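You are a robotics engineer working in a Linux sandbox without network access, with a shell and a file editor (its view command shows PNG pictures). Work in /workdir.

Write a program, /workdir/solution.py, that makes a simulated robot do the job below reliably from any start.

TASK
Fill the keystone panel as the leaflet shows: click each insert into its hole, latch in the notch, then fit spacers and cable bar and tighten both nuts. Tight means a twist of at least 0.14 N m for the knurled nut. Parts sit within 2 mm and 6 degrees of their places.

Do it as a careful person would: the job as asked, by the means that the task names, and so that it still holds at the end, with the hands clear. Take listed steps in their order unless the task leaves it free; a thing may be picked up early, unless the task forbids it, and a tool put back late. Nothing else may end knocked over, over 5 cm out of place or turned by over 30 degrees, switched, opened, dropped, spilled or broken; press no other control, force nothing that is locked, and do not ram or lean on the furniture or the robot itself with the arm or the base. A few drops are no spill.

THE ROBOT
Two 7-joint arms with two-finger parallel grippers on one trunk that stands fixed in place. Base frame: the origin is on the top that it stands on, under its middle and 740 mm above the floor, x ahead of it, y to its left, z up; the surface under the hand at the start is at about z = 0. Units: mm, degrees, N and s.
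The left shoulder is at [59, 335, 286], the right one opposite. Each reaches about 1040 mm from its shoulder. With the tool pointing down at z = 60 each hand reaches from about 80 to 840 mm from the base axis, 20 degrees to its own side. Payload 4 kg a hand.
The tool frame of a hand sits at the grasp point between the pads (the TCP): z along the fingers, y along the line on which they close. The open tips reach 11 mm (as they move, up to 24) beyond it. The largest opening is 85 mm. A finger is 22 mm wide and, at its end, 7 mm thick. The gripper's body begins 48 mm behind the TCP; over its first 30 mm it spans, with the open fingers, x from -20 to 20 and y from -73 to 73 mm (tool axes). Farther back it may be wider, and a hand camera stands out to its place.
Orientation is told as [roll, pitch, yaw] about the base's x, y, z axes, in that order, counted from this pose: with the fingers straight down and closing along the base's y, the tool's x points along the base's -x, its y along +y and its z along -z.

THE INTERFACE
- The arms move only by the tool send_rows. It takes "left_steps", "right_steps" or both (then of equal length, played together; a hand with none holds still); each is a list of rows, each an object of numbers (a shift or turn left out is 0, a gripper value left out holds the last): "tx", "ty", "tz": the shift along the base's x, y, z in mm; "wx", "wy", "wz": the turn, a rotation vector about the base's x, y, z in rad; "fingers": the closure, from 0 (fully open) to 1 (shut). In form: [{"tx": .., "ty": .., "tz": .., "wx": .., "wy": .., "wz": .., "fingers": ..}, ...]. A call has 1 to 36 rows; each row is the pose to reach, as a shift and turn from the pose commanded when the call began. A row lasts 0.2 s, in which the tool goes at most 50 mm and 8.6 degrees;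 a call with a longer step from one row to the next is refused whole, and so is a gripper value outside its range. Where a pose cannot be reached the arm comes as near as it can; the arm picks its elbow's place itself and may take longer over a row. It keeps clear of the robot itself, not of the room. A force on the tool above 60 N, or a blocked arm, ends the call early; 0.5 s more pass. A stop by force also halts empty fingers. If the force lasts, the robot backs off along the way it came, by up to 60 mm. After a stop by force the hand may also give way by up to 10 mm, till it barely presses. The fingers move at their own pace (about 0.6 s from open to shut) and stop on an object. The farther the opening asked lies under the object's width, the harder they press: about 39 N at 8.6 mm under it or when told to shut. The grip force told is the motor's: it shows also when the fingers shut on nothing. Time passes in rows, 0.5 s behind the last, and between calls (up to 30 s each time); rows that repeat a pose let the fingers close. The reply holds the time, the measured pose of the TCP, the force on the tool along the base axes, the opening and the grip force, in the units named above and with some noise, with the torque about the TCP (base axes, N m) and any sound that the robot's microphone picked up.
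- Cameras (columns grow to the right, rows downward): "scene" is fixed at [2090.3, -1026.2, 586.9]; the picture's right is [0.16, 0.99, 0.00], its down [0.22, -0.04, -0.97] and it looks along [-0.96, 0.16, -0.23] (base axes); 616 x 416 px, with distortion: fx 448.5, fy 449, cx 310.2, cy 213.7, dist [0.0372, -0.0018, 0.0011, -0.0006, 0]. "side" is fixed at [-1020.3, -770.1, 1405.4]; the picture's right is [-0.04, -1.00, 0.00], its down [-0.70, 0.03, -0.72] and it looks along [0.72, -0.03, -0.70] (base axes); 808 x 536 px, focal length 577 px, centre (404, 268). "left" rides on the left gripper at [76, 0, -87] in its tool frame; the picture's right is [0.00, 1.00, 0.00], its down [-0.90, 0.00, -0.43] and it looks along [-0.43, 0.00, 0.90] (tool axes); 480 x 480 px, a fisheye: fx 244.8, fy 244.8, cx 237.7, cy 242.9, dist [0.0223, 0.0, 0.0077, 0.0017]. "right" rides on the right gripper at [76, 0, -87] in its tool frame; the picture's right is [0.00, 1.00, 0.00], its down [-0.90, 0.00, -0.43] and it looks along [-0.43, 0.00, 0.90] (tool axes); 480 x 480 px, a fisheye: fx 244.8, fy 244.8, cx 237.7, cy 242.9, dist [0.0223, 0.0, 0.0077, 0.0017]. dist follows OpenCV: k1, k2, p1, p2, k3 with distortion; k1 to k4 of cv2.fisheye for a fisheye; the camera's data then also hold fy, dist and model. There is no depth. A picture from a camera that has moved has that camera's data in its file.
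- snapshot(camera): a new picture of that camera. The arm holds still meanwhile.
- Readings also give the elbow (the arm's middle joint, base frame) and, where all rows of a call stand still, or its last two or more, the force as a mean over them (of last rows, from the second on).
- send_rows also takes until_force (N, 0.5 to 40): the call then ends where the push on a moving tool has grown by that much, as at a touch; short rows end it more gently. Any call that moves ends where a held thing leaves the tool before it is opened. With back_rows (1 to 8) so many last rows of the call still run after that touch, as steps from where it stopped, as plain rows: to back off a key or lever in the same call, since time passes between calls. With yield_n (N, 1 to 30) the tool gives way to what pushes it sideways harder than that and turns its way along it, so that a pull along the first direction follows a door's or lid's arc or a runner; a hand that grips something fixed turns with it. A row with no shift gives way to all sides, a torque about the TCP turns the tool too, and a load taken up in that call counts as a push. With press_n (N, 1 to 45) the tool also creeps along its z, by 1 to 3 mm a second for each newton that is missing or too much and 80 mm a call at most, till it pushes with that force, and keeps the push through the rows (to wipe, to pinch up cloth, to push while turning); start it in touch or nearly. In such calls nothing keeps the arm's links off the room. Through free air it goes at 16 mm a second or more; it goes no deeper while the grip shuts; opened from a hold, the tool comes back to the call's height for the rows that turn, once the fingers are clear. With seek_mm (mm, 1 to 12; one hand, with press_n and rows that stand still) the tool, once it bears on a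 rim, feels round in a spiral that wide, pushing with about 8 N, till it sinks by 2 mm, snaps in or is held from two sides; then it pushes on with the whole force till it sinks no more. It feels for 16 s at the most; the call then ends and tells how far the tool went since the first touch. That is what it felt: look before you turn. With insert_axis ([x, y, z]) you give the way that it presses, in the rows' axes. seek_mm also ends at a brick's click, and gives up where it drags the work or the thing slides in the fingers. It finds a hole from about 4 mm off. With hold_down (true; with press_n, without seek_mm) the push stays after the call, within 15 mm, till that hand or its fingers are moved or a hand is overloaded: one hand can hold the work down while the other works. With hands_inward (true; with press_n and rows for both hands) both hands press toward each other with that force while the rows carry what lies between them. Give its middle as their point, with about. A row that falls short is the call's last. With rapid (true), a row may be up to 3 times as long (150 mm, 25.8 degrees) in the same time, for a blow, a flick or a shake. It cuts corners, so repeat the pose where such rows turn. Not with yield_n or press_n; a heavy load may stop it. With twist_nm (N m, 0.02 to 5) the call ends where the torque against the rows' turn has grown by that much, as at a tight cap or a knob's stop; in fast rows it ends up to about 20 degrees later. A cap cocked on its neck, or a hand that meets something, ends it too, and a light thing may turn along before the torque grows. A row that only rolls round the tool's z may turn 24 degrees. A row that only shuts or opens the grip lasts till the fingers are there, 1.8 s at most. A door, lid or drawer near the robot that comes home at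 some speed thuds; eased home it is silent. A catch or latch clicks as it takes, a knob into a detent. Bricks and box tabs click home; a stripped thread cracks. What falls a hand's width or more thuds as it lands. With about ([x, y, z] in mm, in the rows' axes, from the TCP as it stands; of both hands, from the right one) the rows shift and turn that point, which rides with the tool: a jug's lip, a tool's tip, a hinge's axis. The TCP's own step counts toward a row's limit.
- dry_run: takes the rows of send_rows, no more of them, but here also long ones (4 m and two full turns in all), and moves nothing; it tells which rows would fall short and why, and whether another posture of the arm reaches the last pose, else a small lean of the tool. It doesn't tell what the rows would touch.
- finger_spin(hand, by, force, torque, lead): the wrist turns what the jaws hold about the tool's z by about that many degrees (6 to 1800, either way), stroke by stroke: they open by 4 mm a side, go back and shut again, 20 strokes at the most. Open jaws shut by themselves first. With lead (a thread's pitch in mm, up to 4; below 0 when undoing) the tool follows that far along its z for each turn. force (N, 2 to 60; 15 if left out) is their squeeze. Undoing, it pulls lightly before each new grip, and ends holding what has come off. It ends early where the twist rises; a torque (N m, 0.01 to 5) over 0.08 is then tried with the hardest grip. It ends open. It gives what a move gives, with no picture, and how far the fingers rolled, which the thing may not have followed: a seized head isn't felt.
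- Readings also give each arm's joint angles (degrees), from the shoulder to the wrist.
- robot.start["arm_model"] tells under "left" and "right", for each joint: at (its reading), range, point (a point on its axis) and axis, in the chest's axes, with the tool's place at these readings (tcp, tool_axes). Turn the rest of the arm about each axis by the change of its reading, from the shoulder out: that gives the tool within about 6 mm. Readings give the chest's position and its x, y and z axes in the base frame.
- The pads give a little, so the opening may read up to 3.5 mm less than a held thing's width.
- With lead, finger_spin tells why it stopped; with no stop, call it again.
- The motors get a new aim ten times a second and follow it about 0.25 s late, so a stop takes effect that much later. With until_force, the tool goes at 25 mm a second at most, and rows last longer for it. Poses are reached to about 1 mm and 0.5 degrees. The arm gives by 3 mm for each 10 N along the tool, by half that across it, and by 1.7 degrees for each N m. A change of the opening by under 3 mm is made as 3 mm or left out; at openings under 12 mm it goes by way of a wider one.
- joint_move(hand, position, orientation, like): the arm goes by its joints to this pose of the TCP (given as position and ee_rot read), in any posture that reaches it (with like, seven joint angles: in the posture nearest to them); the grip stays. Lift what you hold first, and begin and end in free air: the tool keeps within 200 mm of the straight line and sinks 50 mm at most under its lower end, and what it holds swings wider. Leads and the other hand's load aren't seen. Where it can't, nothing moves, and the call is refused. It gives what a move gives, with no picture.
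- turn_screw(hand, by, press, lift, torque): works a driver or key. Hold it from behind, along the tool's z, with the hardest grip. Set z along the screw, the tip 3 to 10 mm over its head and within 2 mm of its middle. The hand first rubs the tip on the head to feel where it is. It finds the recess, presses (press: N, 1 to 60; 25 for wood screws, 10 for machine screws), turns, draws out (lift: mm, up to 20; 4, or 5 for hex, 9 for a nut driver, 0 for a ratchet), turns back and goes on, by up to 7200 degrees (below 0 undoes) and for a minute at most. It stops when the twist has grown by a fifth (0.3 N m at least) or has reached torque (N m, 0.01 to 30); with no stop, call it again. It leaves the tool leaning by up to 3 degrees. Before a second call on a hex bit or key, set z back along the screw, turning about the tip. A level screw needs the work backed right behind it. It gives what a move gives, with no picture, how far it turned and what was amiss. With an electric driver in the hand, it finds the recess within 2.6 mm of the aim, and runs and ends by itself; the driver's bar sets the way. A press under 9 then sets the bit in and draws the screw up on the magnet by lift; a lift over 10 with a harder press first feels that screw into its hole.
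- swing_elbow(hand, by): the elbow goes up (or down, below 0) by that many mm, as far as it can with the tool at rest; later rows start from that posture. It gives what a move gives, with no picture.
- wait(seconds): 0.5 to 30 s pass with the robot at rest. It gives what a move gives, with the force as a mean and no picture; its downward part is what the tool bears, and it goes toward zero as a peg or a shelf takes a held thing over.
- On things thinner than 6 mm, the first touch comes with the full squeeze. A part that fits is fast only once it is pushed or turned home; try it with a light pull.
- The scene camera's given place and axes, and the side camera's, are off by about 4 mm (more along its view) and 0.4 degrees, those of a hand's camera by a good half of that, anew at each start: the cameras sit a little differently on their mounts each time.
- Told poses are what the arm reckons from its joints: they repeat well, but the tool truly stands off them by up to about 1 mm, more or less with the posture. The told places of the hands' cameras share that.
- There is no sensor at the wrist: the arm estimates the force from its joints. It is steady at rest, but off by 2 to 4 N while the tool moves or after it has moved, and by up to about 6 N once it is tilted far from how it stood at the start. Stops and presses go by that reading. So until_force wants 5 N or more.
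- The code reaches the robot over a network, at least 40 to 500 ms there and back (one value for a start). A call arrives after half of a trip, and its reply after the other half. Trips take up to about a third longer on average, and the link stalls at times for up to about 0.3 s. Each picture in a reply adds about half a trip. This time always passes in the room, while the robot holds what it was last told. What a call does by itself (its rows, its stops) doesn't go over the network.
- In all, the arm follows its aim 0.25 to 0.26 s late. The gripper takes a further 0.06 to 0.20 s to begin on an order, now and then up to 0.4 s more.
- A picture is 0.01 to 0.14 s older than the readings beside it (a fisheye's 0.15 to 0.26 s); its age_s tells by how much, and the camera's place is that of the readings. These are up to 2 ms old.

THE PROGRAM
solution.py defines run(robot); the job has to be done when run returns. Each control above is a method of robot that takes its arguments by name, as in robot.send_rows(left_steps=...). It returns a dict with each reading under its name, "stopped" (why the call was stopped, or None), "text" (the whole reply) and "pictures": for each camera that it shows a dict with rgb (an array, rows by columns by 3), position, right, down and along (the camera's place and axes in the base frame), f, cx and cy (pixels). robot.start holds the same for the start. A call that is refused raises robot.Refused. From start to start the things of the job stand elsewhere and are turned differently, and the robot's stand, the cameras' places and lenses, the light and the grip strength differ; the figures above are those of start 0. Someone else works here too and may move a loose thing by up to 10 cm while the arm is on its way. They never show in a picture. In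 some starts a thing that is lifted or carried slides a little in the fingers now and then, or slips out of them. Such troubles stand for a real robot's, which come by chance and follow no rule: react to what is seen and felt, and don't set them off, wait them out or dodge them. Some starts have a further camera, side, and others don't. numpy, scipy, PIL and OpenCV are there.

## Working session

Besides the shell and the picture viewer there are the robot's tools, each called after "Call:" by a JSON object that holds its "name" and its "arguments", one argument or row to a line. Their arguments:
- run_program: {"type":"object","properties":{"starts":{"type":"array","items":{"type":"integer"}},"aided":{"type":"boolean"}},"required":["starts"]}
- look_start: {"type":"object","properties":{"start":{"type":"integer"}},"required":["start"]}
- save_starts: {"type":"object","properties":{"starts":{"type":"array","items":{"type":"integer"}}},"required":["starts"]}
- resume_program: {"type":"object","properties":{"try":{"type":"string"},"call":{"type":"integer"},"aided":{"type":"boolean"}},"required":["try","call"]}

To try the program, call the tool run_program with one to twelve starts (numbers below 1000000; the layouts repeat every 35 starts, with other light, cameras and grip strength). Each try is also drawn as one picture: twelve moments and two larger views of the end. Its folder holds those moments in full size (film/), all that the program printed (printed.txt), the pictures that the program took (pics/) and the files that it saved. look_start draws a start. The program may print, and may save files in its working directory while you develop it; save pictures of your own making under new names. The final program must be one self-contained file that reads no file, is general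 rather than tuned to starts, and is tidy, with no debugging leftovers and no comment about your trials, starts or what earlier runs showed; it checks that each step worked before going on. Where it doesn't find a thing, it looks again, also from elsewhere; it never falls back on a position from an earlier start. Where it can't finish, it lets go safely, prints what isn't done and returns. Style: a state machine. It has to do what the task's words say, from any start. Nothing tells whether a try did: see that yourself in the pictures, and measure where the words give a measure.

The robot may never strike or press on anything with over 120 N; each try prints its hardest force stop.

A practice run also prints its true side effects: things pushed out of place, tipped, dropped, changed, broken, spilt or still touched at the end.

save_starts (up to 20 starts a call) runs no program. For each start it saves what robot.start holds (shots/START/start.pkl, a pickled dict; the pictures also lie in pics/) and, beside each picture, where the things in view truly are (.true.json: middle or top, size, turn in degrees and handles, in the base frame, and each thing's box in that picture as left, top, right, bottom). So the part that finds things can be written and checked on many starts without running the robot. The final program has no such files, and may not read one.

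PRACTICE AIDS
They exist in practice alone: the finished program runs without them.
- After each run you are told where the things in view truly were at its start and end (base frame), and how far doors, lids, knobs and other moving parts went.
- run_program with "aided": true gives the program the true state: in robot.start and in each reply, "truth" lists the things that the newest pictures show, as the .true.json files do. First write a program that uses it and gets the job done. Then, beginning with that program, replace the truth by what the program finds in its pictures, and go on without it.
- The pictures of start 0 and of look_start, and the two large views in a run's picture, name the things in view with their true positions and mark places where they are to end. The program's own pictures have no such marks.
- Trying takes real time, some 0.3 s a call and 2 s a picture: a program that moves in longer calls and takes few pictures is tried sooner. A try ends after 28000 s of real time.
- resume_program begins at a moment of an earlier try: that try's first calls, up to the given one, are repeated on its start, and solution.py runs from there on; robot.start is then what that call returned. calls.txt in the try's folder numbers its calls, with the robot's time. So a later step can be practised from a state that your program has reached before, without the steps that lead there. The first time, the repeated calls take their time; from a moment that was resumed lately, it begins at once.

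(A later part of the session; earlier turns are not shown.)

View /workdir/pics/m.png

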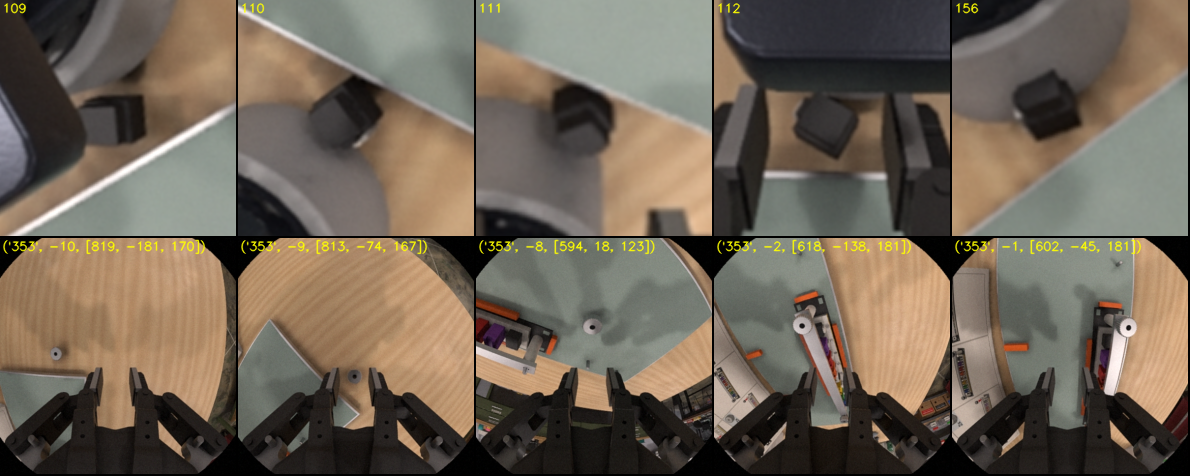

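```bash
cd /workdir; md5sum solution.py /tmp/solution_050.py; ls runs | tail -20; ls runs/050_start353 runs/050_start353/pics | tail -40; cat runs/050_start353/printed.txt | tail -20
```

```text
7d513ac8b03041ed290a2c7ee23ca021  solution.py
7d513ac8b03041ed290a2c7ee23ca021  /tmp/solution_050.py
047_start373
047_start376
047_start377
047_start379
047_start381
047_start382
047_start383
048_start382
050_start351
050_start352
050_start353
050_start355
050_start357
050_start359
050_start364
050_start366
050_start374
050_start380
050_start384
050_start417
877_right.json
877_right.png
892_right.json
892_right.png
895_right.json
895_right.png
900_right.json
900_right.png
904_right.json
904_right.png
909_right.json
909_right.png
915_right.json
915_right.png
929_right.json
929_right.png
932_right.json
932_right.png
935_right.json
935_right.png
939_right.json
939_right.png
942_right.json
942_right.png
946_right.json
946_right.png
962_right.json
962_right.png
965_right.json
965_right.png
968_right.json
968_right.png
972_right.json
972_right.png
977_right.json
977_right.png
983_right.json
983_right.png
997_right.json
997_right.png
The panel is filled and both nuts are tight.
```

```bash
cd /workdir; cat src/50_plan.py
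```

```text
# ---------------------------------------------------------------- planning how to take a part and where to put it

FITTED, UPRIGHT, LYING, UPSIDE_DOWN = range(4)      # how many more moves a part needs
TILTS = (-45, -40, -35, -25, -15, -8, 0, 8, 15, 25, 35, 40, 45, 50, 55, 58)
PAD_HALF_WIDTH, GROUND_MARGIN = 11.0, 1.5
TIP_POINT = np.array([0, 0, TIP])
SHOVING_TILTS = (0, -10, 10, -30, 30, -45, 45)
SHOVING_GAPS = ((0, -7), (30, 15), (17, -15.5), (25, -19.5))    # with the TCP's place ahead of the face that pushes


@dataclass
class Move:
    """Taking a part up at one stance and letting it go at another."""
    side: str
    pick: np.ndarray
    held: Pose          # the part in the tool frame
    width: float
    opening: float
    outcome: int
    cost: float
    swing: float = 0.0  # how far the tilt changes on the way
    place: np.ndarray = None
    above_pick: np.ndarray = None
    above_place: np.ndarray = None
    way: np.ndarray = None
    undone: bool = False    # whether the part is on its way back to where it was taken


def closings(kind, pose, step):
    """Yields the yaws at which jaws can close on a part, each with the attitude that they force on it."""
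    if kind.is_round:
        level = np.cross(UP, pose.R[:, 2]) if abs(pose.R[2, 2]) < 0.98 else np.array([1.0, 0, 0])
    else:
        level = min(pose.R.T[:2], key=lambda axis: abs(axis[2]))
    for yaw in heading(level) + np.arange(0, 360, step):
        across = turn(z=yaw)[:, 1]
        own = across @ pose.R
        faces = unit([own * [1, 1, 0], own * UP] if kind.is_round else np.diag(own))
        face = pose.R @ max(faces, key=lambda face: face @ own)
        aligning = unit(np.cross(face, across)) * np.radians(angle_between(face, across))
        yield yaw, Rotation.from_rotvec(aligning).as_matrix() @ pose.R


def swings(kind, yaw, attitude):
    """Yields the changes of tilt after which a held part can be set down, each with how it then rests."""
    ahead, across, _ = -turn(z=yaw).T
    endwise = abs(attitude[:, 2] @ across) > 0.5
    if endwise and kind.is_round:
        yield 0.0, LYING
        return
    axis = attitude[:, 0 if endwise else 2]
    outcomes = [LYING] * 4 if endwise else [UPRIGHT, LYING, UPRIGHT if kind is SPACER_KIND else UPSIDE_DOWN, LYING]
    for quarter, outcome in enumerate(outcomes):
        swing = wrap(np.degrees(np.arctan2(axis @ ahead, axis[2])) - 90 * quarter)
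        yield swing, outcome
        if kind is NUT_KIND and outcome == LYING and abs(swing) > 60:
            yield swing - 10 * np.sign(swing), outcome


def width_of(kind, held):
    """How wide a held part is between the pads."""
    across = np.abs(held.R[1])
    return np.hypot(*across[:2]) * kind.size[0] + across[2] * kind.size[2] if kind.is_round else across @ kind.size


class Planner:
    """Finds the moves that bring one part nearer to its seat."""

    def __init__(self, kind, seat, panel, boxes, arm_costs, thorough=False):
        self.kind, self.seat, self.panel, self.arm_costs, self.thorough = kind, seat, panel, arm_costs, thorough
        self.room, self.hands, self.openings = Room(boxes), {}, {}
        spots = panel(grid(np.arange(-260, 261, 20), (56, 78, 100), [BOARD_TOP]))
        self.standing = Room([box for box in boxes if box.corners()[:, 2].max() > BOARD_TOP + 1])
        free = self.standing.distance(spots, 45)
        self.spots = spots[free > 25]
        onward = np.min([self.easiest(arm, self.spots + 30 * UP) + self.easiest(arm, seat.p + 40 * UP)
                         for arm in SHOULDERS], axis=0)
        self.spot_costs = ((45 - free[free > 25]) / 14) ** 2 + np.minimum(onward, 8) / 2 \
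            + np.linalg.norm(self.spots - seat.p, axis=1) / 120

    def fitting_tilts(self):
        return (0,) if self.kind is NUT_KIND else (0, -7, 7, -13, 13)

    def easiest(self, side, places):
        """The least strain with which an arm holds a part upright over the places."""
        yaws = heading(places - SHOULDERS[side]) + 180
        return np.min([strain(side, stances_with(np.zeros(3), places, yaws, tilt)) for tilt in self.fitting_tilts()], 0)

    def opening_at(self, side, stance, width, least=0.0):
        """The widest opening with which the hand can come down to the stance and close there, or None."""
        key = (side, *stance.round(1), round(width), round(least))
        if key not in self.openings:
            clear = (gap for gap in max(width, least) + np.array([12, 7]) if self.is_clear(side, stance, gap))
            self.openings[key] = next(clear, None) if self.is_clear(side, stance, width) else None
        return self.openings[key]

    def hand(self, side, gap):
        key = side, round(gap)
        self.hands[key] = self.hands.get(key) or Hand(*key)
        return self.hands[key]

    def is_clear(self, side, stance, gap):
        clearance = self.hand(side, gap).clearance(self.room, raised(stance, np.array([0, 3, 15, 35])))
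        return np.all(clearance > [0.5, 1.5, 1.5, 1.5])

    def moves(self, pose, outcomes, sides=SHOULDERS):
        """Yields moves with one of the outcomes for a part with that pose, the best first.

        Each has a clear way, and leaves the part where a move with a better outcome can follow.
        """
        for move in self.candidates(pose, outcomes, sides):
            tool, top = tool_pose(move.pick), self.kind.box(pose).corners()[:, 2].max()
            move.above_pick = raised(move.pick, max(top - tool(TIP_POINT)[2], 5) + 18)
            move.above_place = raised(move.place, 30 + (self.kind.mouth - self.seat.p[2]) * (move.outcome == FITTED))
            hand = Hand(move.side, move.width, [self.kind.box(move.held)])
            task = hand, self.room, move.above_pick, move.above_place, winding(move.side, move.pick)
            move.way = next(itertools.chain(ways(*task), detours(*task)), None)
            if move.way is None: log('no way', move.side, move.outcome, level=2)  # dev
            if move.way is not None and (move.outcome == FITTED or next(
                    self.moves(tool_pose(move.place) @ move.held, [move.outcome - 1]), None)):
                yield move

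    def candidates(self, pose, outcomes, sides):
        if FITTED in outcomes:
            yield from itertools.islice(self.fitting_moves(pose, sides), 8)
        grips = [grip for outcome in set(outcomes) - {FITTED} if self.kind is not BAR_KIND
                 for grip in itertools.islice(self.grips(pose, outcome, sides), 8)]
        for grip in sorted(grips, key=lambda grip: grip.cost + 5 * grip.outcome):
            yield from self.with_places(grip)[:3]

    def fitting_moves(self, pose, sides=SHOULDERS):
        """Yields the moves that take an upright part to its seat, the best first."""
        kind, axis = self.kind, pose.R[:, 2]
        if (abs(axis[2]) if kind is SPACER_KIND else axis[2]) < np.cos(np.radians(10)):
            return
        pose = about_middle(kind, turn(z=self.seat.yaw if kind.is_round else pose.yaw), pose(kind.middle))
        turns = np.arange(0, 360, 15) if kind.is_round else (0, 180)
        twists = turns if kind.is_round or kind is BAR_KIND else [0]
        own, twist, tilt = grid(turns, twists, self.fitting_tilts()).T
        tips = np.multiply.outer(np.maximum(kind.tips, Ground(self.panel).height(pose.p) + GROUND_MARGIN - pose.p[2])
                                 + PAD_HALF_WIDTH * np.abs(np.sin(np.radians(tilt))), UP)
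        picks = stances_with(TIP_POINT, pose(tips), pose.yaw + own, tilt)
        places = stances_with(TIP_POINT, self.seat(tips), self.seat.yaw + own + twist, tilt)
        costs = np.array([strain(side, picks) + strain(side, places) + self.arm_costs[side]
                          + np.abs(winding(side, picks) - winding(side, places)) / 90 + (tilt / 8) ** 2
                          + np.abs(winding(side, places)) / 180 for side in SHOULDERS])
        for side, k, cost in by_cost(costs, sides):
            opening = self.opening_at(side, picks[k], kind.size[1])
            if opening and self.opening_at(side, places[k], kind.size[1]):
                spun = Pose(turn(z=-twist[k]))
                yield Move(side, picks[k], tool_pose(picks[k]).inverse @ pose @ spun, kind.size[1], opening, FITTED,
                           cost, place=places[k])

    def grips(self, pose, outcome, sides=SHOULDERS):
        """Yields the ways to take a part so that it can be set down with that outcome, roughly the best first."""
        kind, middle = self.kind, pose(self.kind.middle)
        step, tilts, count = (7.5, range(-45, 59, 5), 2500) if self.thorough else (15, TILTS, 200)
        options = [(attitude, yaw, tilt, swing, pose.angle_to(Pose(attitude)))
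                   for yaw, attitude in closings(kind, pose, step)
                   for swing, result in swings(kind, yaw, attitude) if result == outcome
                   for tilt in tilts if TILTS[0] - 1 <= tilt + swing <= TILTS[-1] + 1]
        if not options:
            return
        yaw, tilt, swing, skew = np.array([option[1:] for option in options]).T
        stances = stances_with(TIP_POINT - 5 * UP, middle, yaw, tilt)
        costs = np.array([strain(side, stances) + self.arm_costs[side] + (skew / 9) ** 2
                          + (tilt / 60) ** 2 + ((tilt + swing) / 60) ** 2 for side in SHOULDERS])
        for side, k, cost in itertools.islice(by_cost(costs, sides), count):
            aligned = about_middle(kind, options[k][0], middle)
            across = turn(z=yaw[k])[:, 1]
            span = 2 * np.abs((pose(kind.shape.points) - middle) @ across).max()
            width = width_of(kind, tool_pose(stances[k]).inverse @ aligned)
            dip = width / 2 * abs(pose.R[2] @ (across @ aligned.R))
            for pick, hold in self.finger_places(side, aligned, stances[k], swing[k], width, max(span - 3, width), dip):
                opening = self.opening_at(side, pick, width, span - 3)
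                if opening:
                    yield Move(side, pick, tool_pose(pick).inverse @ aligned, width, opening, outcome,
                               cost + 8 * max(0.55 - hold, 0), swing[k])
                    break

    def finger_places(self, side, pose, stance, swing, width, span, dip):
        """The best few stances of that yaw and tilt, each with the share of a part that the pads cover.

        Until the jaws have levelled a leaning part, one of its faces lies lower by the dip.
        """
        kind, axes, middle, hand = self.kind, tool_axes(stance), pose(self.kind.middle), self.hand(side, span + 7)
        if hand.clearance(self.room, stance, 9) < -16:
            return []
        core = (pose(kind.core()) - middle - dip * UP) @ axes
        tips = grid(np.arange(-12, 12.1, 1.5), [0], np.arange(-10, 20, 0.75))
        later = tool_axes(stance + [0, 0, 0, 0, swing])
        covered = (np.abs(core[:, 0] - tips[:, None, 0]) < PAD_HALF_WIDTH - 1) & (core[:, 2] < tips[:, None, 2])
        hold = covered.mean(1)
        room_later = tips @ later[2] - PAD_HALF_WIDTH * abs(later[2, 0]) + drop(kind, later @ axes.T @ pose.R)
        tips, hold = (values[(hold > 0.2) & (room_later > GROUND_MARGIN)] for values in (tips, hold))
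        if not len(tips):
            return []
        edges = [(x, y, 0) for x in (-11, -4, 4, 11) for y in (width / 2, span / 2 + 10.5)] \
            + [(x, y, z) for x in (-11, 11) for y in (width / 2, span / 2 + 17) for z in (-9, -15, -22)]
        edges = np.vstack([edges, np.multiply(edges, (1, -1, 1))])
        clear = self.room.distance(middle + (tips[:, None] + edges) @ axes.T, 4).min(1)
        stances = stances_with(TIP_POINT, middle + tips @ axes.T, *stance[3:])
        order = np.argsort(-hold * (1 + 0.08 * clear - 0.005 * np.abs(tips[:, 0])))
        order = order[((clear > GROUND_MARGIN) & np.isfinite(strain(side, stances)))[order]]
        if self.thorough and len(order):
            order = order[::len(order) // 24 + 1]
            order = order[hand.clearance(self.room, stances[order], 2) > 1]
        return [(stances[k], hold[k]) for k in order[::len(order) // 3 + 1]]

    def with_places(self, grip):
        """The grip with places on the board from which the part can go on, the best first."""
        side, tilt, moves = grip.side, grip.pick[4] + grip.swing, []
        height = drop(self.kind, tool_axes(np.array([0, 0, 0, 0, tilt])) @ grip.held.R)
        for yaw in self.panel.yaw + np.arange(0, 360, 15):
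            places = stances_with(grip.held(self.kind.middle), self.spots + height * UP, yaw, tilt)
            turning = np.abs(winding(side, places) - winding(side, grip.pick))
            costs = self.spot_costs + strain(side, places) + turning / 150
            clear = (k for k in np.argsort(costs)[:8] if np.isfinite(costs[k])
                     and self.opening_at(side, places[k], grip.width) == grip.width + 12)
            for k in itertools.islice(clear, 1):
                pose = tool_pose(places[k]) @ grip.held
                sequels = self.fitting_moves(pose) if grip.outcome == UPRIGHT else self.grips(pose, grip.outcome - 1)
                if onward := next(sequels, None):
                    moves.append(replace(grip, place=places[k], cost=grip.cost + costs[k] + onward.cost))
        return sorted(moves, key=lambda move: move.cost)

    def presses(self):
        """Yields side and stance for the shut fingertips to press on the middle of a seated insert, the best first."""
        own, tilt = grid(range(0, 360, 90), self.fitting_tilts()).T
        stances = stances_with(TIP_POINT, self.seat(self.kind.top), self.seat.yaw + own, tilt)
        stances[:, :3] += PAD_HALF_WIDTH * np.sign(tilt)[:, None] * tool_axes(stances)[..., 0]
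        costs = np.array([strain(side, stances) + self.arm_costs[side] + np.abs(winding(side, stances)) / 180
                          + (tilt != 0) * np.where(own % 180, 4, 12) + (tilt / 8) ** 2 for side in SHOULDERS])
        for side, k, _ in by_cost(costs, SHOULDERS):
            if self.is_clear(side, stances[k], 0):
                yield side, stances[k]

    def shifts(self, pose):
        """The free ways in which a part can slide, those that lead farthest into the open first."""
        skin, shares = self.kind.box(pose).skin(5) + 2 * UP, np.linspace(0, 1, 8)[:, None]
        touching = min(self.room.distance(skin).min(), 0) - 1
        bearings = pose.yaw + np.arange(0, 360, 90) if self.kind is BAR_KIND else self.panel.yaw + np.arange(0, 360, 30)
        shifts = [turn(z=bearing) @ [length, 0, 0] for bearing, length in grid(bearings, (25, 40, 55))]
        middle = pose(self.kind.middle) * [1, 1, 0] + BOARD_TOP * UP
        free = [shift for shift in shifts if self.room.distance(skin[:, None] + shares * shift).min() > touching]
        return sorted(free, key=lambda shift: abs(np.linalg.norm(shift) - self.kind.size[0] / 4) / 12
                      - self.standing.distance(middle + shift, 35))

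    def shoves(self, pose):
        """Yields side, opening, start and end of ways to push a part into the open with a finger, the best first."""
        kind, box = self.kind, self.kind.box(pose)
        skin, body = box.skin(5), Room([box])
        for shift, along in itertools.product(self.shifts(pose), (0, -60, 60, -110, 110) if kind is BAR_KIND else [0]):
            centre, (ahead, aside, _) = pose(kind.middle + [along, 0, 0]), turn(z=heading(shift)).T
            facing = skin[np.abs((skin - centre) @ aside) < PAD_HALF_WIDTH]
            face = centre + ahead * (((facing - centre) @ ahead).min() - 1.5)
            heights = np.arange(facing[:, 2].min() + GROUND_MARGIN, facing[:, 2].max() - 2, 1.5)
            height, yaw, tilt = grid(heights, heading(shift) + np.array([-90, 90]), SHOVING_TILTS).T
            for gap, offset in SHOVING_GAPS:
                starts = stances_with(TIP_POINT, (face + offset * ahead) * [1, 1, 0] + np.outer(height, UP), yaw, tilt)
                ends, hands = starts + np.r_[shift, 0, 0], {side: self.hand(side, gap) for side in SHOULDERS}
                fits = np.minimum(*(hands["right"].clearance(room, starts) for room in (self.room, body))) > 0.3
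                costs = np.array([strain(side, starts) + strain(side, ends) + np.abs(tilt) / 10 + height / 4
                                  + np.abs(winding(side, starts)) / 180 + self.arm_costs[side] for side in SHOULDERS])
                for side, k, _ in by_cost(np.where(fits, costs, np.inf), SHOULDERS):
                    way = subdivided([raised(starts[k], 40), starts[k], ends[k], raised(ends[k], 40)], 6, 5)
                    hand = hands[side]
                    if hand.clearance(self.room, way).min() > 0.3 and hand.clearance(body, way[:7]).min() > 0.3:
                        yield side, gap, starts[k], ends[k]


def by_cost(costs, sides):
    """Yields side, index and cost for the finite costs of those sides; they come in one row for each arm."""
    costs = np.where([[side in sides] for side in SHOULDERS], costs, np.inf)
    for flat in np.argsort(costs, axis=None)[:np.isfinite(costs).sum()]:
        row, k = divmod(flat, costs.shape[1])
        yield list(SHOULDERS)[row], k, costs[row, k]
```

```bash
cd /workdir; cat src/60_job.py
```

```text
# ---------------------------------------------------------------- the job

WORKING_GAP = 36
GENTLE_PUSHES, FIRM_PUSHES = (18, 22, 28), (37, 45)
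NUT_TORQUE, NUT_LEAD = 0.22, 0.8
MOST_MOVES, MOST_SETBACKS, MOST_DOUBTS, MOST_TROUBLES = 16, 12, 3, 40
ANY_OUTCOME = range(UPSIDE_DOWN + 1)


class State(Enum):
    PREPARE = auto()
    FIND_PANEL = auto()
    SURVEY = auto()
    CHOOSE = auto()
    LOCATE = auto()
    PLAN = auto()
    SHOVE = auto()
    PICK = auto()
    SET_DOWN = auto()
    ALIGN = auto()
    CLICK = auto()
    PRESS = auto()
    SLIP_ON = auto()
    TIGHTEN = auto()
    CHECK = auto()
    RECOVER = auto()
    LEAVE = auto()
    DONE = auto()


@dataclass(eq=False)
class Part:
    kind: Kind
    seat: tuple                     # in the panel frame
    step: int                       # parts of the same step may be fitted in any order
    pose: Pose = None               # None while it is not known
    clicked: bool = False
    fitted: bool = False
    outcomes: range = ANY_OUTCOME   # those that would be a gain over its last move
    spent: set = field(default_factory=set)     # the arms that cannot get at it where it is
    moves: int = 0
    doubts: int = 0
    setbacks: int = 0


def leaflet_parts():
    """What the leaflet puts where."""
    return [Part(kind, (x, 0, 15), 0) for kind, x in zip(INSERT_KINDS, HOLE_XS)] \
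        + [Part(SPACER_KIND, (x, 0, PLATE_TOP), 1) for x in STUD_XS] + [Part(BAR_KIND, (0, 0, 56), 2)] \
        + [Part(NUT_KIND, (x, 0, 62), 3) for x in STUD_XS]


class Job:
    """The state machine. Each state is the method of its name, and gives the next state."""

    def __init__(self, robot):
        self.robot, self.parts = robot, leaflet_parts()
        self.arms = {side: Arm(robot, side) for side in SHOULDERS}
        self.arm, self.panel, self.surveys, self.surveyed, self.disproved = self.arms["right"], None, 0, False, []
        self.part = self.move = self.goal = None
        self.views, self.idle_push, self.troubles, self.panel_misses = [], 0.0, 0, 0

    def run(self):
        state = State.PREPARE
        while state is not State.DONE:
            trace(self, state)  # dev
            try:
                state = getattr(self, state.name.lower())()
            except (Trouble, self.robot.Refused) as trouble:
                print(f"{state.name}: {trouble}")
                self.troubles += 1
                state = State.DONE if state is State.LEAVE else State.RECOVER
        missing = [part.kind.name + " (not confirmed)" * part.fitted for part in self.parts
                   if not part.fitted or part.doubts >= MOST_DOUBTS]
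        print("Not done: " + ", ".join(missing) if missing else "The panel is filled and both nuts are tight.")

    # ------------------------------------------------------------ what is known

    def seat_of(self, part):
        return self.panel @ Pose(p=part.seat)

    def has_entered(self, part, pose):
        """Whether the part, in that pose, is the right way round in its hole or on its stud."""
        kind, seat = part.kind, self.seat_of(part)
        x, y, z = seat.inverse(pose(kind.middle)) - kind.middle
        return np.hypot(x, y) < 3.5 and z < kind.mouth - part.seat[2] + 1 and difference(kind, pose, seat) < 10

    def boxes(self, without=None):
        """Everything that the hand has to keep clear of."""
        if self.panel is None:
            return ROBOT_BOXES + [Box((-2000, 2000), (-2000, 2000), (0, 275))]
        boxes = fixed_boxes(self.panel) + [part.kind.box(part.pose, 0.3 if part.fitted else 2.5)
                                           for part in self.parts if part.pose and part is not without]
        return boxes if self.surveyed else boxes + [Box((-480, 480), (-250, 170), (0, 60), self.panel)]

    @property
    def room(self):
        return Room(self.boxes())

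    @property
    def ground(self):
        return Ground(self.panel, [part.kind.box(part.pose) for part in self.parts if part.fitted])

    def screens(self, without=None):
        """What may hide things in a picture."""
        fixed = [box.placed(self.panel) for box in [BOARD, LEAFLET] + HOLDER + PEGS] + ROBOT_BOXES
        return Room(fixed + [part.kind.box(part.pose) for part in self.parts if part.pose and part is not without])

    def balanced(self, view, without=None):
        return view.balanced(self.panel, [(part.kind.box(part.pose, 1), part.kind.paints)
                                          for part in self.parts if part.pose and part is not without])

    def look_at(self, target, distance, without=None, **wishes):
        """A list with one view of the target, or an empty one."""
        self.arm.untwist(self.room)
        view = self.arm.look_at(target, self.room, self.screens(without), distance, **wishes)
        return [self.balanced(view, without)] if view else []

    def calibrate(self):
        """Finds how the camera sits on the hand, from views of the panel with the hand turned several ways."""
        views, first = [], np.sign(self.arm.wound)
        for wound, x, distance in ((100, 50, 175), (100, -50, 115), (30, -50, 175), (0, 50, 115), (-30, 0, 215),
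                                   (-100, -50, 175), (-100, 50, 115)):
            views += self.look_at(self.panel([x, 25, 50]), distance, wound=wound * first, slant=15, unlike=views[-1:])
        screens = self.screens()
        panel = fit(views, FRAME, self.panel, (5, 5, 0.1, 0.02, 0.02, 3), (10, 7, 4, 3, 3, 3), screens,
                    mount_spreads=(3, 3, 3, 0.4, 0.4, 0.4)) if len(views) > 3 else None
        if panel is None or edge_support(views, FRAME, panel, screens)[0] < 0.3:
            raise Trouble(f"the {self.arm.side} camera does not make out the panel")
        log('calibrated', self.arm.side, len(views), panel.p, round(panel.yaw, 2), views[0].mount.p - CAMERA_MOUNT.p, edge_support(views, FRAME, panel, screens))  # dev
        self.arm.mount, self.arm.panel = views[0].mount, Pose(turn(z=panel.yaw), panel.p * [1, 1, 0])

    def work_with(self, side):
        """Makes that arm the working one; the other waits at its own side."""
        if side != self.arm.side:
            self.arm.park(self.room)
            self.arm = self.arms[side]
        if self.arm.panel is None:
            self.calibrate()
        self.panel = self.arm.panel
        for part in self.parts:
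            if part.fitted:
                part.pose = self.seat_of(part)

    # ------------------------------------------------------------ finding things

    def prepare(self):
        """Raises both hands over all that stands on the table, and swings the left one out of the way."""
        for arm in self.arms.values():
            if arm.stance[2] < 315:
                arm.lift(320 - arm.stance[2])
            arm.set_gap(WORKING_GAP)
        self.arms["left"].park(self.room)
        self.arm.untwist(self.room)
        return State.FIND_PANEL

    def find_panel(self):
        for stance in ((440, -200, 320, -90, 0), (520, -330, 320, -130, 0), (400, -60, 320, -90, 0),
                       (440, -560, 320, -180, 0)):
            self.arm.go(np.array(stance, float), self.room)
            view = self.arm.look()
            panel = spot_panel(view)
            panel = fit([view.balanced(panel)], FRAME, panel, (5, 5, 0.1, 0.1, 0.1, 3), (5, 3, 3))
            log('panel', panel.p, round(panel.yaw, 1), edge_support([view], FRAME, panel))  # dev
            if edge_support([view], FRAME, panel)[0] > 0.38:
                self.panel = panel
                return State.SURVEY
        raise Trouble("the panel was not found")

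    def survey(self):
        """Looks the board and its surroundings over for all the parts that are still loose."""
        loose, views, self.surveyed = [part for part in self.parts if not part.fitted], [], False
        self.work_with("right")
        shift = np.array([35 * ((self.surveys + 1) % 3 - 1), 0, 0])
        self.surveys += 1
        for xs, ys, slant in ((range(-280, 281, 140), (-40, 100), 0), (range(-360, 361, 180), (-140, 60), 20)):
            for part in loose:
                part.pose, part.spent = None, set()
            stops = [(x, ys[0], 26) for x in xs] + [(x, ys[1], 26) for x in xs[::-1]]
            for stop in self.panel(stops + shift):
                views += self.look_at(stop, 220, slant=slant)
            if len(views) < 3:
                raise Trouble("the arm finds no places to look from")
            if self.search(views, loose):
                break
        log('survey', len(views), [(part.kind.name[:3], part.pose and tuple(self.panel.inverse(part.pose(part.kind.middle)).round().astype(int).tolist())) for part in loose])  # dev
        self.surveyed = True
        return State.CHOOSE

    def search(self, views, loose):
        """Finds the loose parts in the views, and tells whether that leaves no doubt.

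        Of two alike, each is meant for the seat on its own side.
        """
        small = [part for part in loose if part.kind is not BAR_KIND]
        for part in set(loose) - set(small):
            part.pose = find_bar([self.balanced(view) for view in views], self.panel, self.screens())
        found = find_small_parts([self.balanced(view) for view in views], self.ground, [part.kind for part in small],
                                 self.screens(), self.disproved)
        for part, sighting in zip(small, found):
            part.pose = sighting and sighting.pose
        for first, second in zip(small, small[1:]):
            if first.kind is second.kind and second.pose and (first.pose.p - second.pose.p) @ self.panel.R[:, 0] > 0:
                first.pose, second.pose = second.pose, first.pose
        return all(part.pose for part in loose) and all(sighting.score > 300 for sighting in found)

    def choose(self):
        """Takes on the next part of the present step.

        Parts close to the panel go first, while there is still room, and one that has given trouble waits.
        """
        pending = [part for part in self.parts if not part.fitted]
        pending = [part for part in pending if part.step == pending[0].step
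                   and part.moves < MOST_MOVES and part.setbacks < MOST_SETBACKS]
        if not pending:
            return State.LEAVE
        if not any(part.pose for part in pending):
            for part in pending:
                part.setbacks += 2
            return State.SURVEY
        self.part = min((part for part in pending if part.pose), key=lambda part: (
            part.setbacks // 3, np.any(np.abs(self.panel.inverse(part.pose.p)[:2]) > (110, 65))))
        return State.LOCATE

    def locate(self):
        """Tells from close views how the part lies.

        Soft pictures score low, so less is asked where surveys keep pointing to the same spot.
        """
        part, kind, screens = self.part, self.part.kind, self.screens(self.part)
        self.work_with(self.arm.side)
        spot, hints, self.views, sighting = part.pose(kind.middle), [part.pose], [], None
        for count, along in enumerate((-70, 70, 0, -70, 70), 1):
            target = part.pose(kind.middle + [along * (kind is BAR_KIND), 0, 0])
            self.views += self.look_at(target, 125, part, slant=30, unlike=self.views)
            if len(self.views) < count:
                break
            if count >= 3:
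                sighting = refitted(self.views, kind, part.pose, BAR_ADRIFT, screens) if kind is BAR_KIND \
                    else identify(self.views, kind, spot, self.ground, screens, hints)
                hints.append(sighting.pose)
                log('sighting', sighting_text(self, sighting))  # dev
                if sighting.fill < -0.1 or sighting.lead > 45 and sighting.edges > 0.36:
                    break
        if sighting is None:
            part.spent.add(self.arm.side)
            return State.PLAN
        demand = 0.75 if times_disproved(self.disproved, kind, spot) > 1 else 1.0
        if sighting.merit < 0.42 * demand or sighting.edges < 0.25 * demand:
            self.disproved.append((kind, spot))
            raise Trouble(f"the {kind.name} is not where it was last seen")
        part.pose = sighting.pose
        for twin in self.parts:
            if twin.kind is kind and not twin.fitted and self.has_entered(twin, sighting.pose):
                part.pose, twin.pose, self.part = twin.pose, part.pose, twin
        return State.PLAN

    def planner(self, thorough=False):
        arm_costs = {"right": 0.0, "left": 8.0} if self.arm.side == "right" else {"right": 2.0, "left": 1.5}
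        return Planner(self.part.kind, self.seat_of(self.part), self.panel, self.boxes(self.part), arm_costs, thorough)

    def options(self, part):
        """Yields the moves that the arms might make with the part, the best first."""
        gains = set(part.outcomes)
        for outcomes, thorough in ((gains, False), (set(ANY_OUTCOME) - gains, False), (set(ANY_OUTCOME), True)):
            yield from self.planner(thorough).moves(part.pose, outcomes, set(SHOULDERS) - part.spent)

    def plan(self):
        """Settles on the best move that an arm can really make, and goes above the part."""
        part, arm, room = self.part, self.arm, self.room
        arm.untwist(room)
        for count, move in enumerate(itertools.islice(self.options(part), 30)):
            if move.side != arm.side and count == 0:
                log('change to', move.side, move_text(move))  # dev
                part.moves += 1
                self.work_with(move.side)
                return State.LOCATE
            if move.side == arm.side:
                onward = [move.pick, move.above_pick, move.way, move.place]
                way = arm.way_to(move.above_pick, room, onward, move.opening)
                if way is not None:
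                    log('move', move_text(move))  # dev
                    self.move = move
                    part.moves += 1
                    arm.set_gap(move.opening)
                    arm.follow(way, room)
                    return State.PICK
        if arm.side not in part.spent:
            part.spent.add(arm.side)
            return State.PLAN
        return State.SHOVE

    # ------------------------------------------------------------ handling a part

    def shove(self):
        """Pushes a part that the jaws cannot get round into the open."""
        part = self.part
        part.setbacks, part.spent = part.setbacks + 1, set()
        for side, gap, start, end in itertools.islice(self.planner().shoves(part.pose), 12):
            self.work_with(side)
            arm, above = self.arm, raised(start, 40)
            way = arm.way_to(above, self.room, [start, end], gap)
            if way is not None:
                log('shove', side, gap, self.panel.inverse(start[:3]).round(), start[3:], (end - start).round())  # dev
                arm.set_gap(gap)
                arm.follow(way, self.room)
                end = raised(end, arm.lower(raised(start, -3), 6) - 2.3)
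                log('lowered', wrap(arm.stance - start).round(1))  # dev
                arm.slide(end, 3.0, until_force=14)
                log('shoved', wrap(arm.stance - start).round(1), arm.reply['stopped'])  # dev
                arm.lift(40)
                arm.set_gap(WORKING_GAP)
                return State.SURVEY
        print(f"There is no way to take the {part.kind.name} for now.")
        part.setbacks += 2
        return State.CHOOSE

    def pick(self):
        """Looks once more, takes the part and lifts it. One that has entered already might lift the panel along."""
        arm, part, kind, move = self.arm, self.part, self.part.kind, self.move
        view, screens = self.balanced(arm.look(), part), self.screens(part)
        sighting = judge([view], kind, part.pose, patches_of([view], kind, part.pose), screens)
        if sighting.fill < -0.2 and sighting.edges < 0.2 and part.setbacks < 3:
            log('last look', round(sighting.fill, 2), round(sighting.edges, 2))  # dev
            raise Trouble(f"the {kind.name} has moved")
        pose = fit_part([view, view] + self.views, kind, part.pose, (1, 1, 0.5, 1, 1, 2), (3, 3), screens)
        move.pick[:3] += pose(kind.middle) - part.pose(kind.middle)
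        log('last look', pose(kind.middle) - part.pose(kind.middle), round(sighting.fill, 2), round(sighting.edges, 2))  # dev
        if arm.lower(move.pick) > 2:
            raise Trouble(f"the fingers met something at the {kind.name}")
        arm.set_gap(max(move.width - 9, 0))
        if arm.gap > move.width - 7.5:
            arm.set_gap(0)
        log('grip', arm.gap, round(move.width, 1), (arm.stance - move.pick)[:3])  # dev
        if arm.gap < 6 or abs(arm.gap - move.width) > (3.5 if move.outcome == FITTED else 7.5):
            raise Trouble(f"the fingers did not close on the {kind.name} as planned")
        move.width = arm.gap
        move.held = Pose(p=arm.tool.inverse(move.pick[:3]) * [1, 0, 1]) @ move.held
        if move.outcome == FITTED:
            move.held = self.in_hand(self.balanced(arm.look(), part), (1, 0.7, 0.1, 0.3, 0.7, 0.7))
        part.pose, part.spent, arm.load, arm.sounds = None, set(), [kind.box(move.held)], ""
        if move.outcome == FITTED and self.has_entered(part, pose):
            height = (pose(kind.middle) - self.seat_of(part)(kind.middle))[2]
            self.goal, self.idle_push = raised(arm.stance, -height), arm.push
            return self.fitting
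        arm.lift(move.above_pick[2] - arm.stance[2])
        return State.ALIGN if move.outcome == FITTED else State.SET_DOWN

    def in_hand(self, view, spreads):
        """Where the view shows the part in the hand."""
        pose = fit_part([view], self.part.kind, view.tool @ self.move.held, spreads, (5, 3, 3), self.screens(self.part),
                        view.tool.R)
        log('in hand', held_text(self, view, pose))  # dev
        return view.tool.inverse @ pose

    def holds(self):
        return bool(self.arm.load) and self.arm.gap > 0.5 * self.move.width

    def carry(self, goal):
        self.arm.go(goal, self.room)
        if not self.holds():
            raise Trouble(f"the {self.part.kind.name} slipped out of the fingers")

    def release(self, height):
        """Lets go of the part and rises from it."""
        arm = self.arm
        arm.ease(self.idle_push)
        self.part.pose, arm.load = arm.tool @ self.move.held, []
        arm.set_gap(self.move.opening)
        self.part.clicked |= arm.snapped
        arm.lift(height)

    def set_down(self):
        """Stands or lays the part down, to take it anew from there."""
        part, move = self.part, self.move
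        self.carry(move.above_place)
        self.idle_push = self.arm.push
        left = self.arm.lower(raised(move.place, -0.5), 7)
        log('set down', round(left, 1), round(self.arm.push - self.idle_push, 1))  # dev
        self.surveyed &= bool(left < 9)
        if left > (40 if move.undone else 9):
            raise Trouble(f"something is in the way of the {part.kind.name}")
        self.release(move.above_place[2] - self.arm.stance[2] + 10)
        part.outcomes = ANY_OUTCOME if move.undone else range(move.outcome)
        return State.LOCATE if self.surveyed else State.SURVEY

    def seat_in(self, views, screens=()):
        """Where the views show the part's seat; the panel has some play in its holder."""
        screens = Room([*screens, *(part.kind.box(part.pose) for part in self.parts if part.pose)])
        panel = fit(views, FRAME, self.panel, (1.5, 1.5, 0.1, 0.02, 0.02, 0.5), (4, 3, 3), screens, self.part.seat)
        log('panel', panel(self.part.seat) - self.panel(self.part.seat), round(wrap(panel.yaw - self.panel.yaw), 2), np.array(edge_support(views, FRAME, panel, screens)))  # dev
        self.panel_misses = 0 if edge_support(views, FRAME, panel, screens)[0] > 0.18 else self.panel_misses + 1
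        if self.panel_misses:
            raise Trouble("the panel does not show in its holder")
        return panel @ Pose(p=self.part.seat)

    def aim(self, seat):
        """The stance that puts the part, as it is held, into the seat."""
        move = self.move
        stance = move.place if self.part.kind.is_round else stance_of(seat @ move.held.inverse)
        if abs(wrap(stance[3] - move.place[3])) > 90:
            stance = stance_of(seat @ Pose(turn(z=180)) @ move.held.inverse)
        return stances_with(move.held.p, seat.p, *stance[3:])

    def align(self):
        """Brings the part just above its hole or stud, by a picture that shows both."""
        arm, part, kind, move = self.arm, self.part, self.part.kind, self.move
        depth = kind.mouth - part.seat[2]
        self.carry(move.above_place)
        if arm.lower(raised(self.aim(self.seat_of(part)), depth + 8)) > 3:
            self.surveyed = False
            raise Trouble(f"something is in the way of the {kind.name}")
        view = self.balanced(arm.look())
        held = self.in_hand(view, (1.5, 0.3, 1.5, 0.3, 5, 0.5))
        if np.linalg.norm(held(kind.top) - move.held(kind.top)) > 1.2 or held.angle_to(move.held) > 5:
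            raise Trouble(f"the {kind.name} slid in the fingers")
        self.goal, self.idle_push = self.aim(self.seat_in([view], [kind.box(view.tool @ held)])), arm.push
        for height in (4, 2):
            arm.slide(raised(self.goal, depth + height), 1.5)
        log('aimed', wrap(arm.stance - self.goal - [0, 0, depth, 0, 0]))  # dev
        return self.fitting

    @property
    def fitting(self):
        """The state that fits the part."""
        states = {NUT_KIND: State.TIGHTEN, SPACER_KIND: State.SLIP_ON, BAR_KIND: State.SLIP_ON}
        return states.get(self.part.kind, State.CLICK)

    def height(self):
        """How far the held part is above its seat."""
        return self.arm.stance[2] - self.goal[2]

    def enter(self):
        """Feeds the part into its hole or onto its stud, feeling round for it where it bears on the rim."""
        arm, depth = self.arm, self.part.kind.mouth - self.part.seat[2]
        for _ in range(2):
            if self.height() > depth - 2 and arm.push - self.idle_push < 5:
                arm.slide(raised(self.goal, depth - 6), 1.0, until_force=9)
                log('entered', round(depth - self.height(), 1), round(arm.push - self.idle_push, 1), (arm.stance - self.goal)[:2])  # dev
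        if self.height() > depth - 2:
            arm.send([{}] * 3, press_n=10, seek_mm=3, insert_axis=[0, 0, -1])
            log('sought', round(depth - self.height(), 1), (arm.stance - self.goal)[:2], arm.reply['stopped'])  # dev
            self.goal[:2] = arm.stance[:2]
        if self.height() > depth - 2 or not self.holds():
            raise Trouble(f"the {self.part.kind.name} does not go in")

    def click(self):
        """Pushes an insert home, as far as the grip on it allows. One that sticks is looked at, not forced."""
        self.enter()
        self.arm.press(GENTLE_PUSHES)
        sticks = self.height() > 5.5
        if not sticks:
            self.arm.press(FIRM_PUSHES[:1])
        self.release(35)
        if self.part.clicked:
            return State.CHECK
        if sticks:
            print(f"The {self.part.kind.name} sticks in the mouth of its hole.")
            self.part.setbacks += 1
        return State.LOCATE if sticks else State.PRESS

    def press(self):
        """Presses an insert that has not clicked or stands askew with the shut fingertips."""
        self.part.pose = self.seat_of(self.part)
        for side, self.goal in itertools.islice(self.planner().presses(), 8):
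            self.work_with(side)
            arm, room = self.arm, self.room
            way = arm.way_to(raised(self.goal, 30), room, [self.goal])
            if way is not None:
                log('press', side, self.goal.round())  # dev
                arm.follow(way, room)
                arm.set_gap(0)
                self.idle_push, arm.sounds = arm.push, ""
                if arm.lower(self.goal) < 10:
                    arm.press(GENTLE_PUSHES if self.part.clicked else GENTLE_PUSHES + FIRM_PUSHES)
                arm.ease(self.idle_push)
                self.part.clicked |= arm.snapped
                arm.lift(35)
                arm.set_gap(WORKING_GAP)
                break
        return State.CHECK

    def slip_on(self):
        """Lets a spacer or the bar down the studs."""
        self.enter()
        if self.arm.lower(raised(self.goal, -1), 12) > 3.5:
            raise Trouble(f"the {self.part.kind.name} does not go down")
        log('down', round(self.height(), 1), round(self.arm.push - self.idle_push, 1))  # dev
        self.release(45)
        return State.CHECK

    def tighten(self):
        """Sets a nut on its stud and spins it down until it is tight."""
        arm = self.arm
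        if self.height() > 4.5:
            arm.slide(raised(self.goal, 3.5), 0.7, until_force=6)
        log('nut on', round(self.height(), 1), round(arm.push - self.idle_push, 1), (arm.stance - self.goal)[:2])  # dev
        if not self.holds():
            raise Trouble("the nut slipped out of the fingers")
        arm.ease(self.idle_push)
        self.part.pose, arm.load = self.seat_of(self.part), []
        for height in (3, 1, 1, 1, 1):
            stop = arm.note(self.robot.finger_spin(hand=arm.side, by=1800, force=15, torque=NUT_TORQUE, lead=NUT_LEAD))
            log('spin', round(self.height(), 1), arm.reply.get('fingers rolled'), arm.gap, stop, arm.sounds, arm.reading('torque'))  # dev
            if stop or arm.gap < self.move.width:
                break
            arm.lift(height - self.height())
        arm.lift(35)
        if "torque" not in str(stop):
            raise Trouble("the nut did not come tight")
        return State.CHECK

    def check(self):
        """Looks whether the part sits in its seat; one that is not quite home is taken on again."""
        part, kind, screens = self.part, self.part.kind, self.screens(self.part)
        part.pose, views, sighting, is_insert = self.seat_of(part), [], None, kind in INSERT_KINDS
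        spreads = (1.5, 1.5, 2, 5, 5, 3) if is_insert else (1, 1, 2, 1, 1, 1)
        allowed = 4.5 if kind is BAR_KIND else 2.0      # long edges tell little of the bar's height
        for along in (-80, 80, -80, 80):
            target = part.pose(0.9 * kind.top + [along * (kind is BAR_KIND), 0, 0])
            views += self.look_at(target, 120, part, slant=25, unlike=views)
            if len(views) > 1:
                seat = self.seat_in(views)
                sighting = refitted(views, kind, seat, spreads, screens)
                off = np.linalg.norm(sighting.pose(kind.middle) - seat(kind.middle))
                log('check', sighting_text(self, sighting), round(off, 1), round(difference(kind, sighting.pose, seat), 1))  # dev
                if sighting.edges > 0.3 and off < allowed and difference(kind, sighting.pose, seat) < 4.5:
                    part.fitted = part.clicked or not is_insert
                    break
        if sighting and sighting.edges < 0.25:
            part.pose, part.clicked = None, False
            raise Trouble(f"the {kind.name} is not in its seat")
        if not part.fitted:
            part.doubts += 1
            print(f"The {kind.name} may not be quite home.")
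            if part.doubts < MOST_DOUBTS:
                return State.PRESS if is_insert else State.LOCATE
            part.fitted = True
        return State.CHOOSE

    # ------------------------------------------------------------ when something went wrong, and at the end

    def recover(self):
        """Puts a held part back unless it has latched, or backs away with an empty hand and looks round anew."""
        arm, part, move = self.arm, self.part, self.move
        if self.troubles > (MOST_TROUBLES if self.panel else 2) or self.panel_misses > 2:
            return State.LEAVE
        arm.note(self.robot.wait(seconds=0.5))
        if self.panel is None:
            return State.PREPARE
        if part and not part.fitted:
            part.setbacks += 1
        if self.holds():
            arm.ease(self.idle_push)
            if arm.snapped:
                self.release(35)
                return State.CHECK
            arm.lift(max(move.above_place[2] - arm.stance[2], 10))
            if arm.twisted or move.undone:
                arm.straighten(self.room)
            move.place, move.above_place, move.undone = move.pick, move.above_pick, True
            return State.SET_DOWN
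        arm.load = []
        if arm.gap < 30:
            arm.set_gap(max(arm.gap + 8, 20))
        if arm.stance[2] < 85:
            arm.lift(95 - arm.stance[2])
        return State.SURVEY

    def leave(self):
        """Lets go safely and takes the hand away from the work."""
        arm = self.arm
        if self.holds():
            self.idle_push = arm.push
            arm.lower(raised(arm.stance, -arm.tool(TIP_POINT)[2]), 7)
            self.release(40)
        if arm.stance[2] < 160:
            arm.lift(170 - arm.stance[2])
        return State.DONE


def run(robot):
    Job(robot).run()
```

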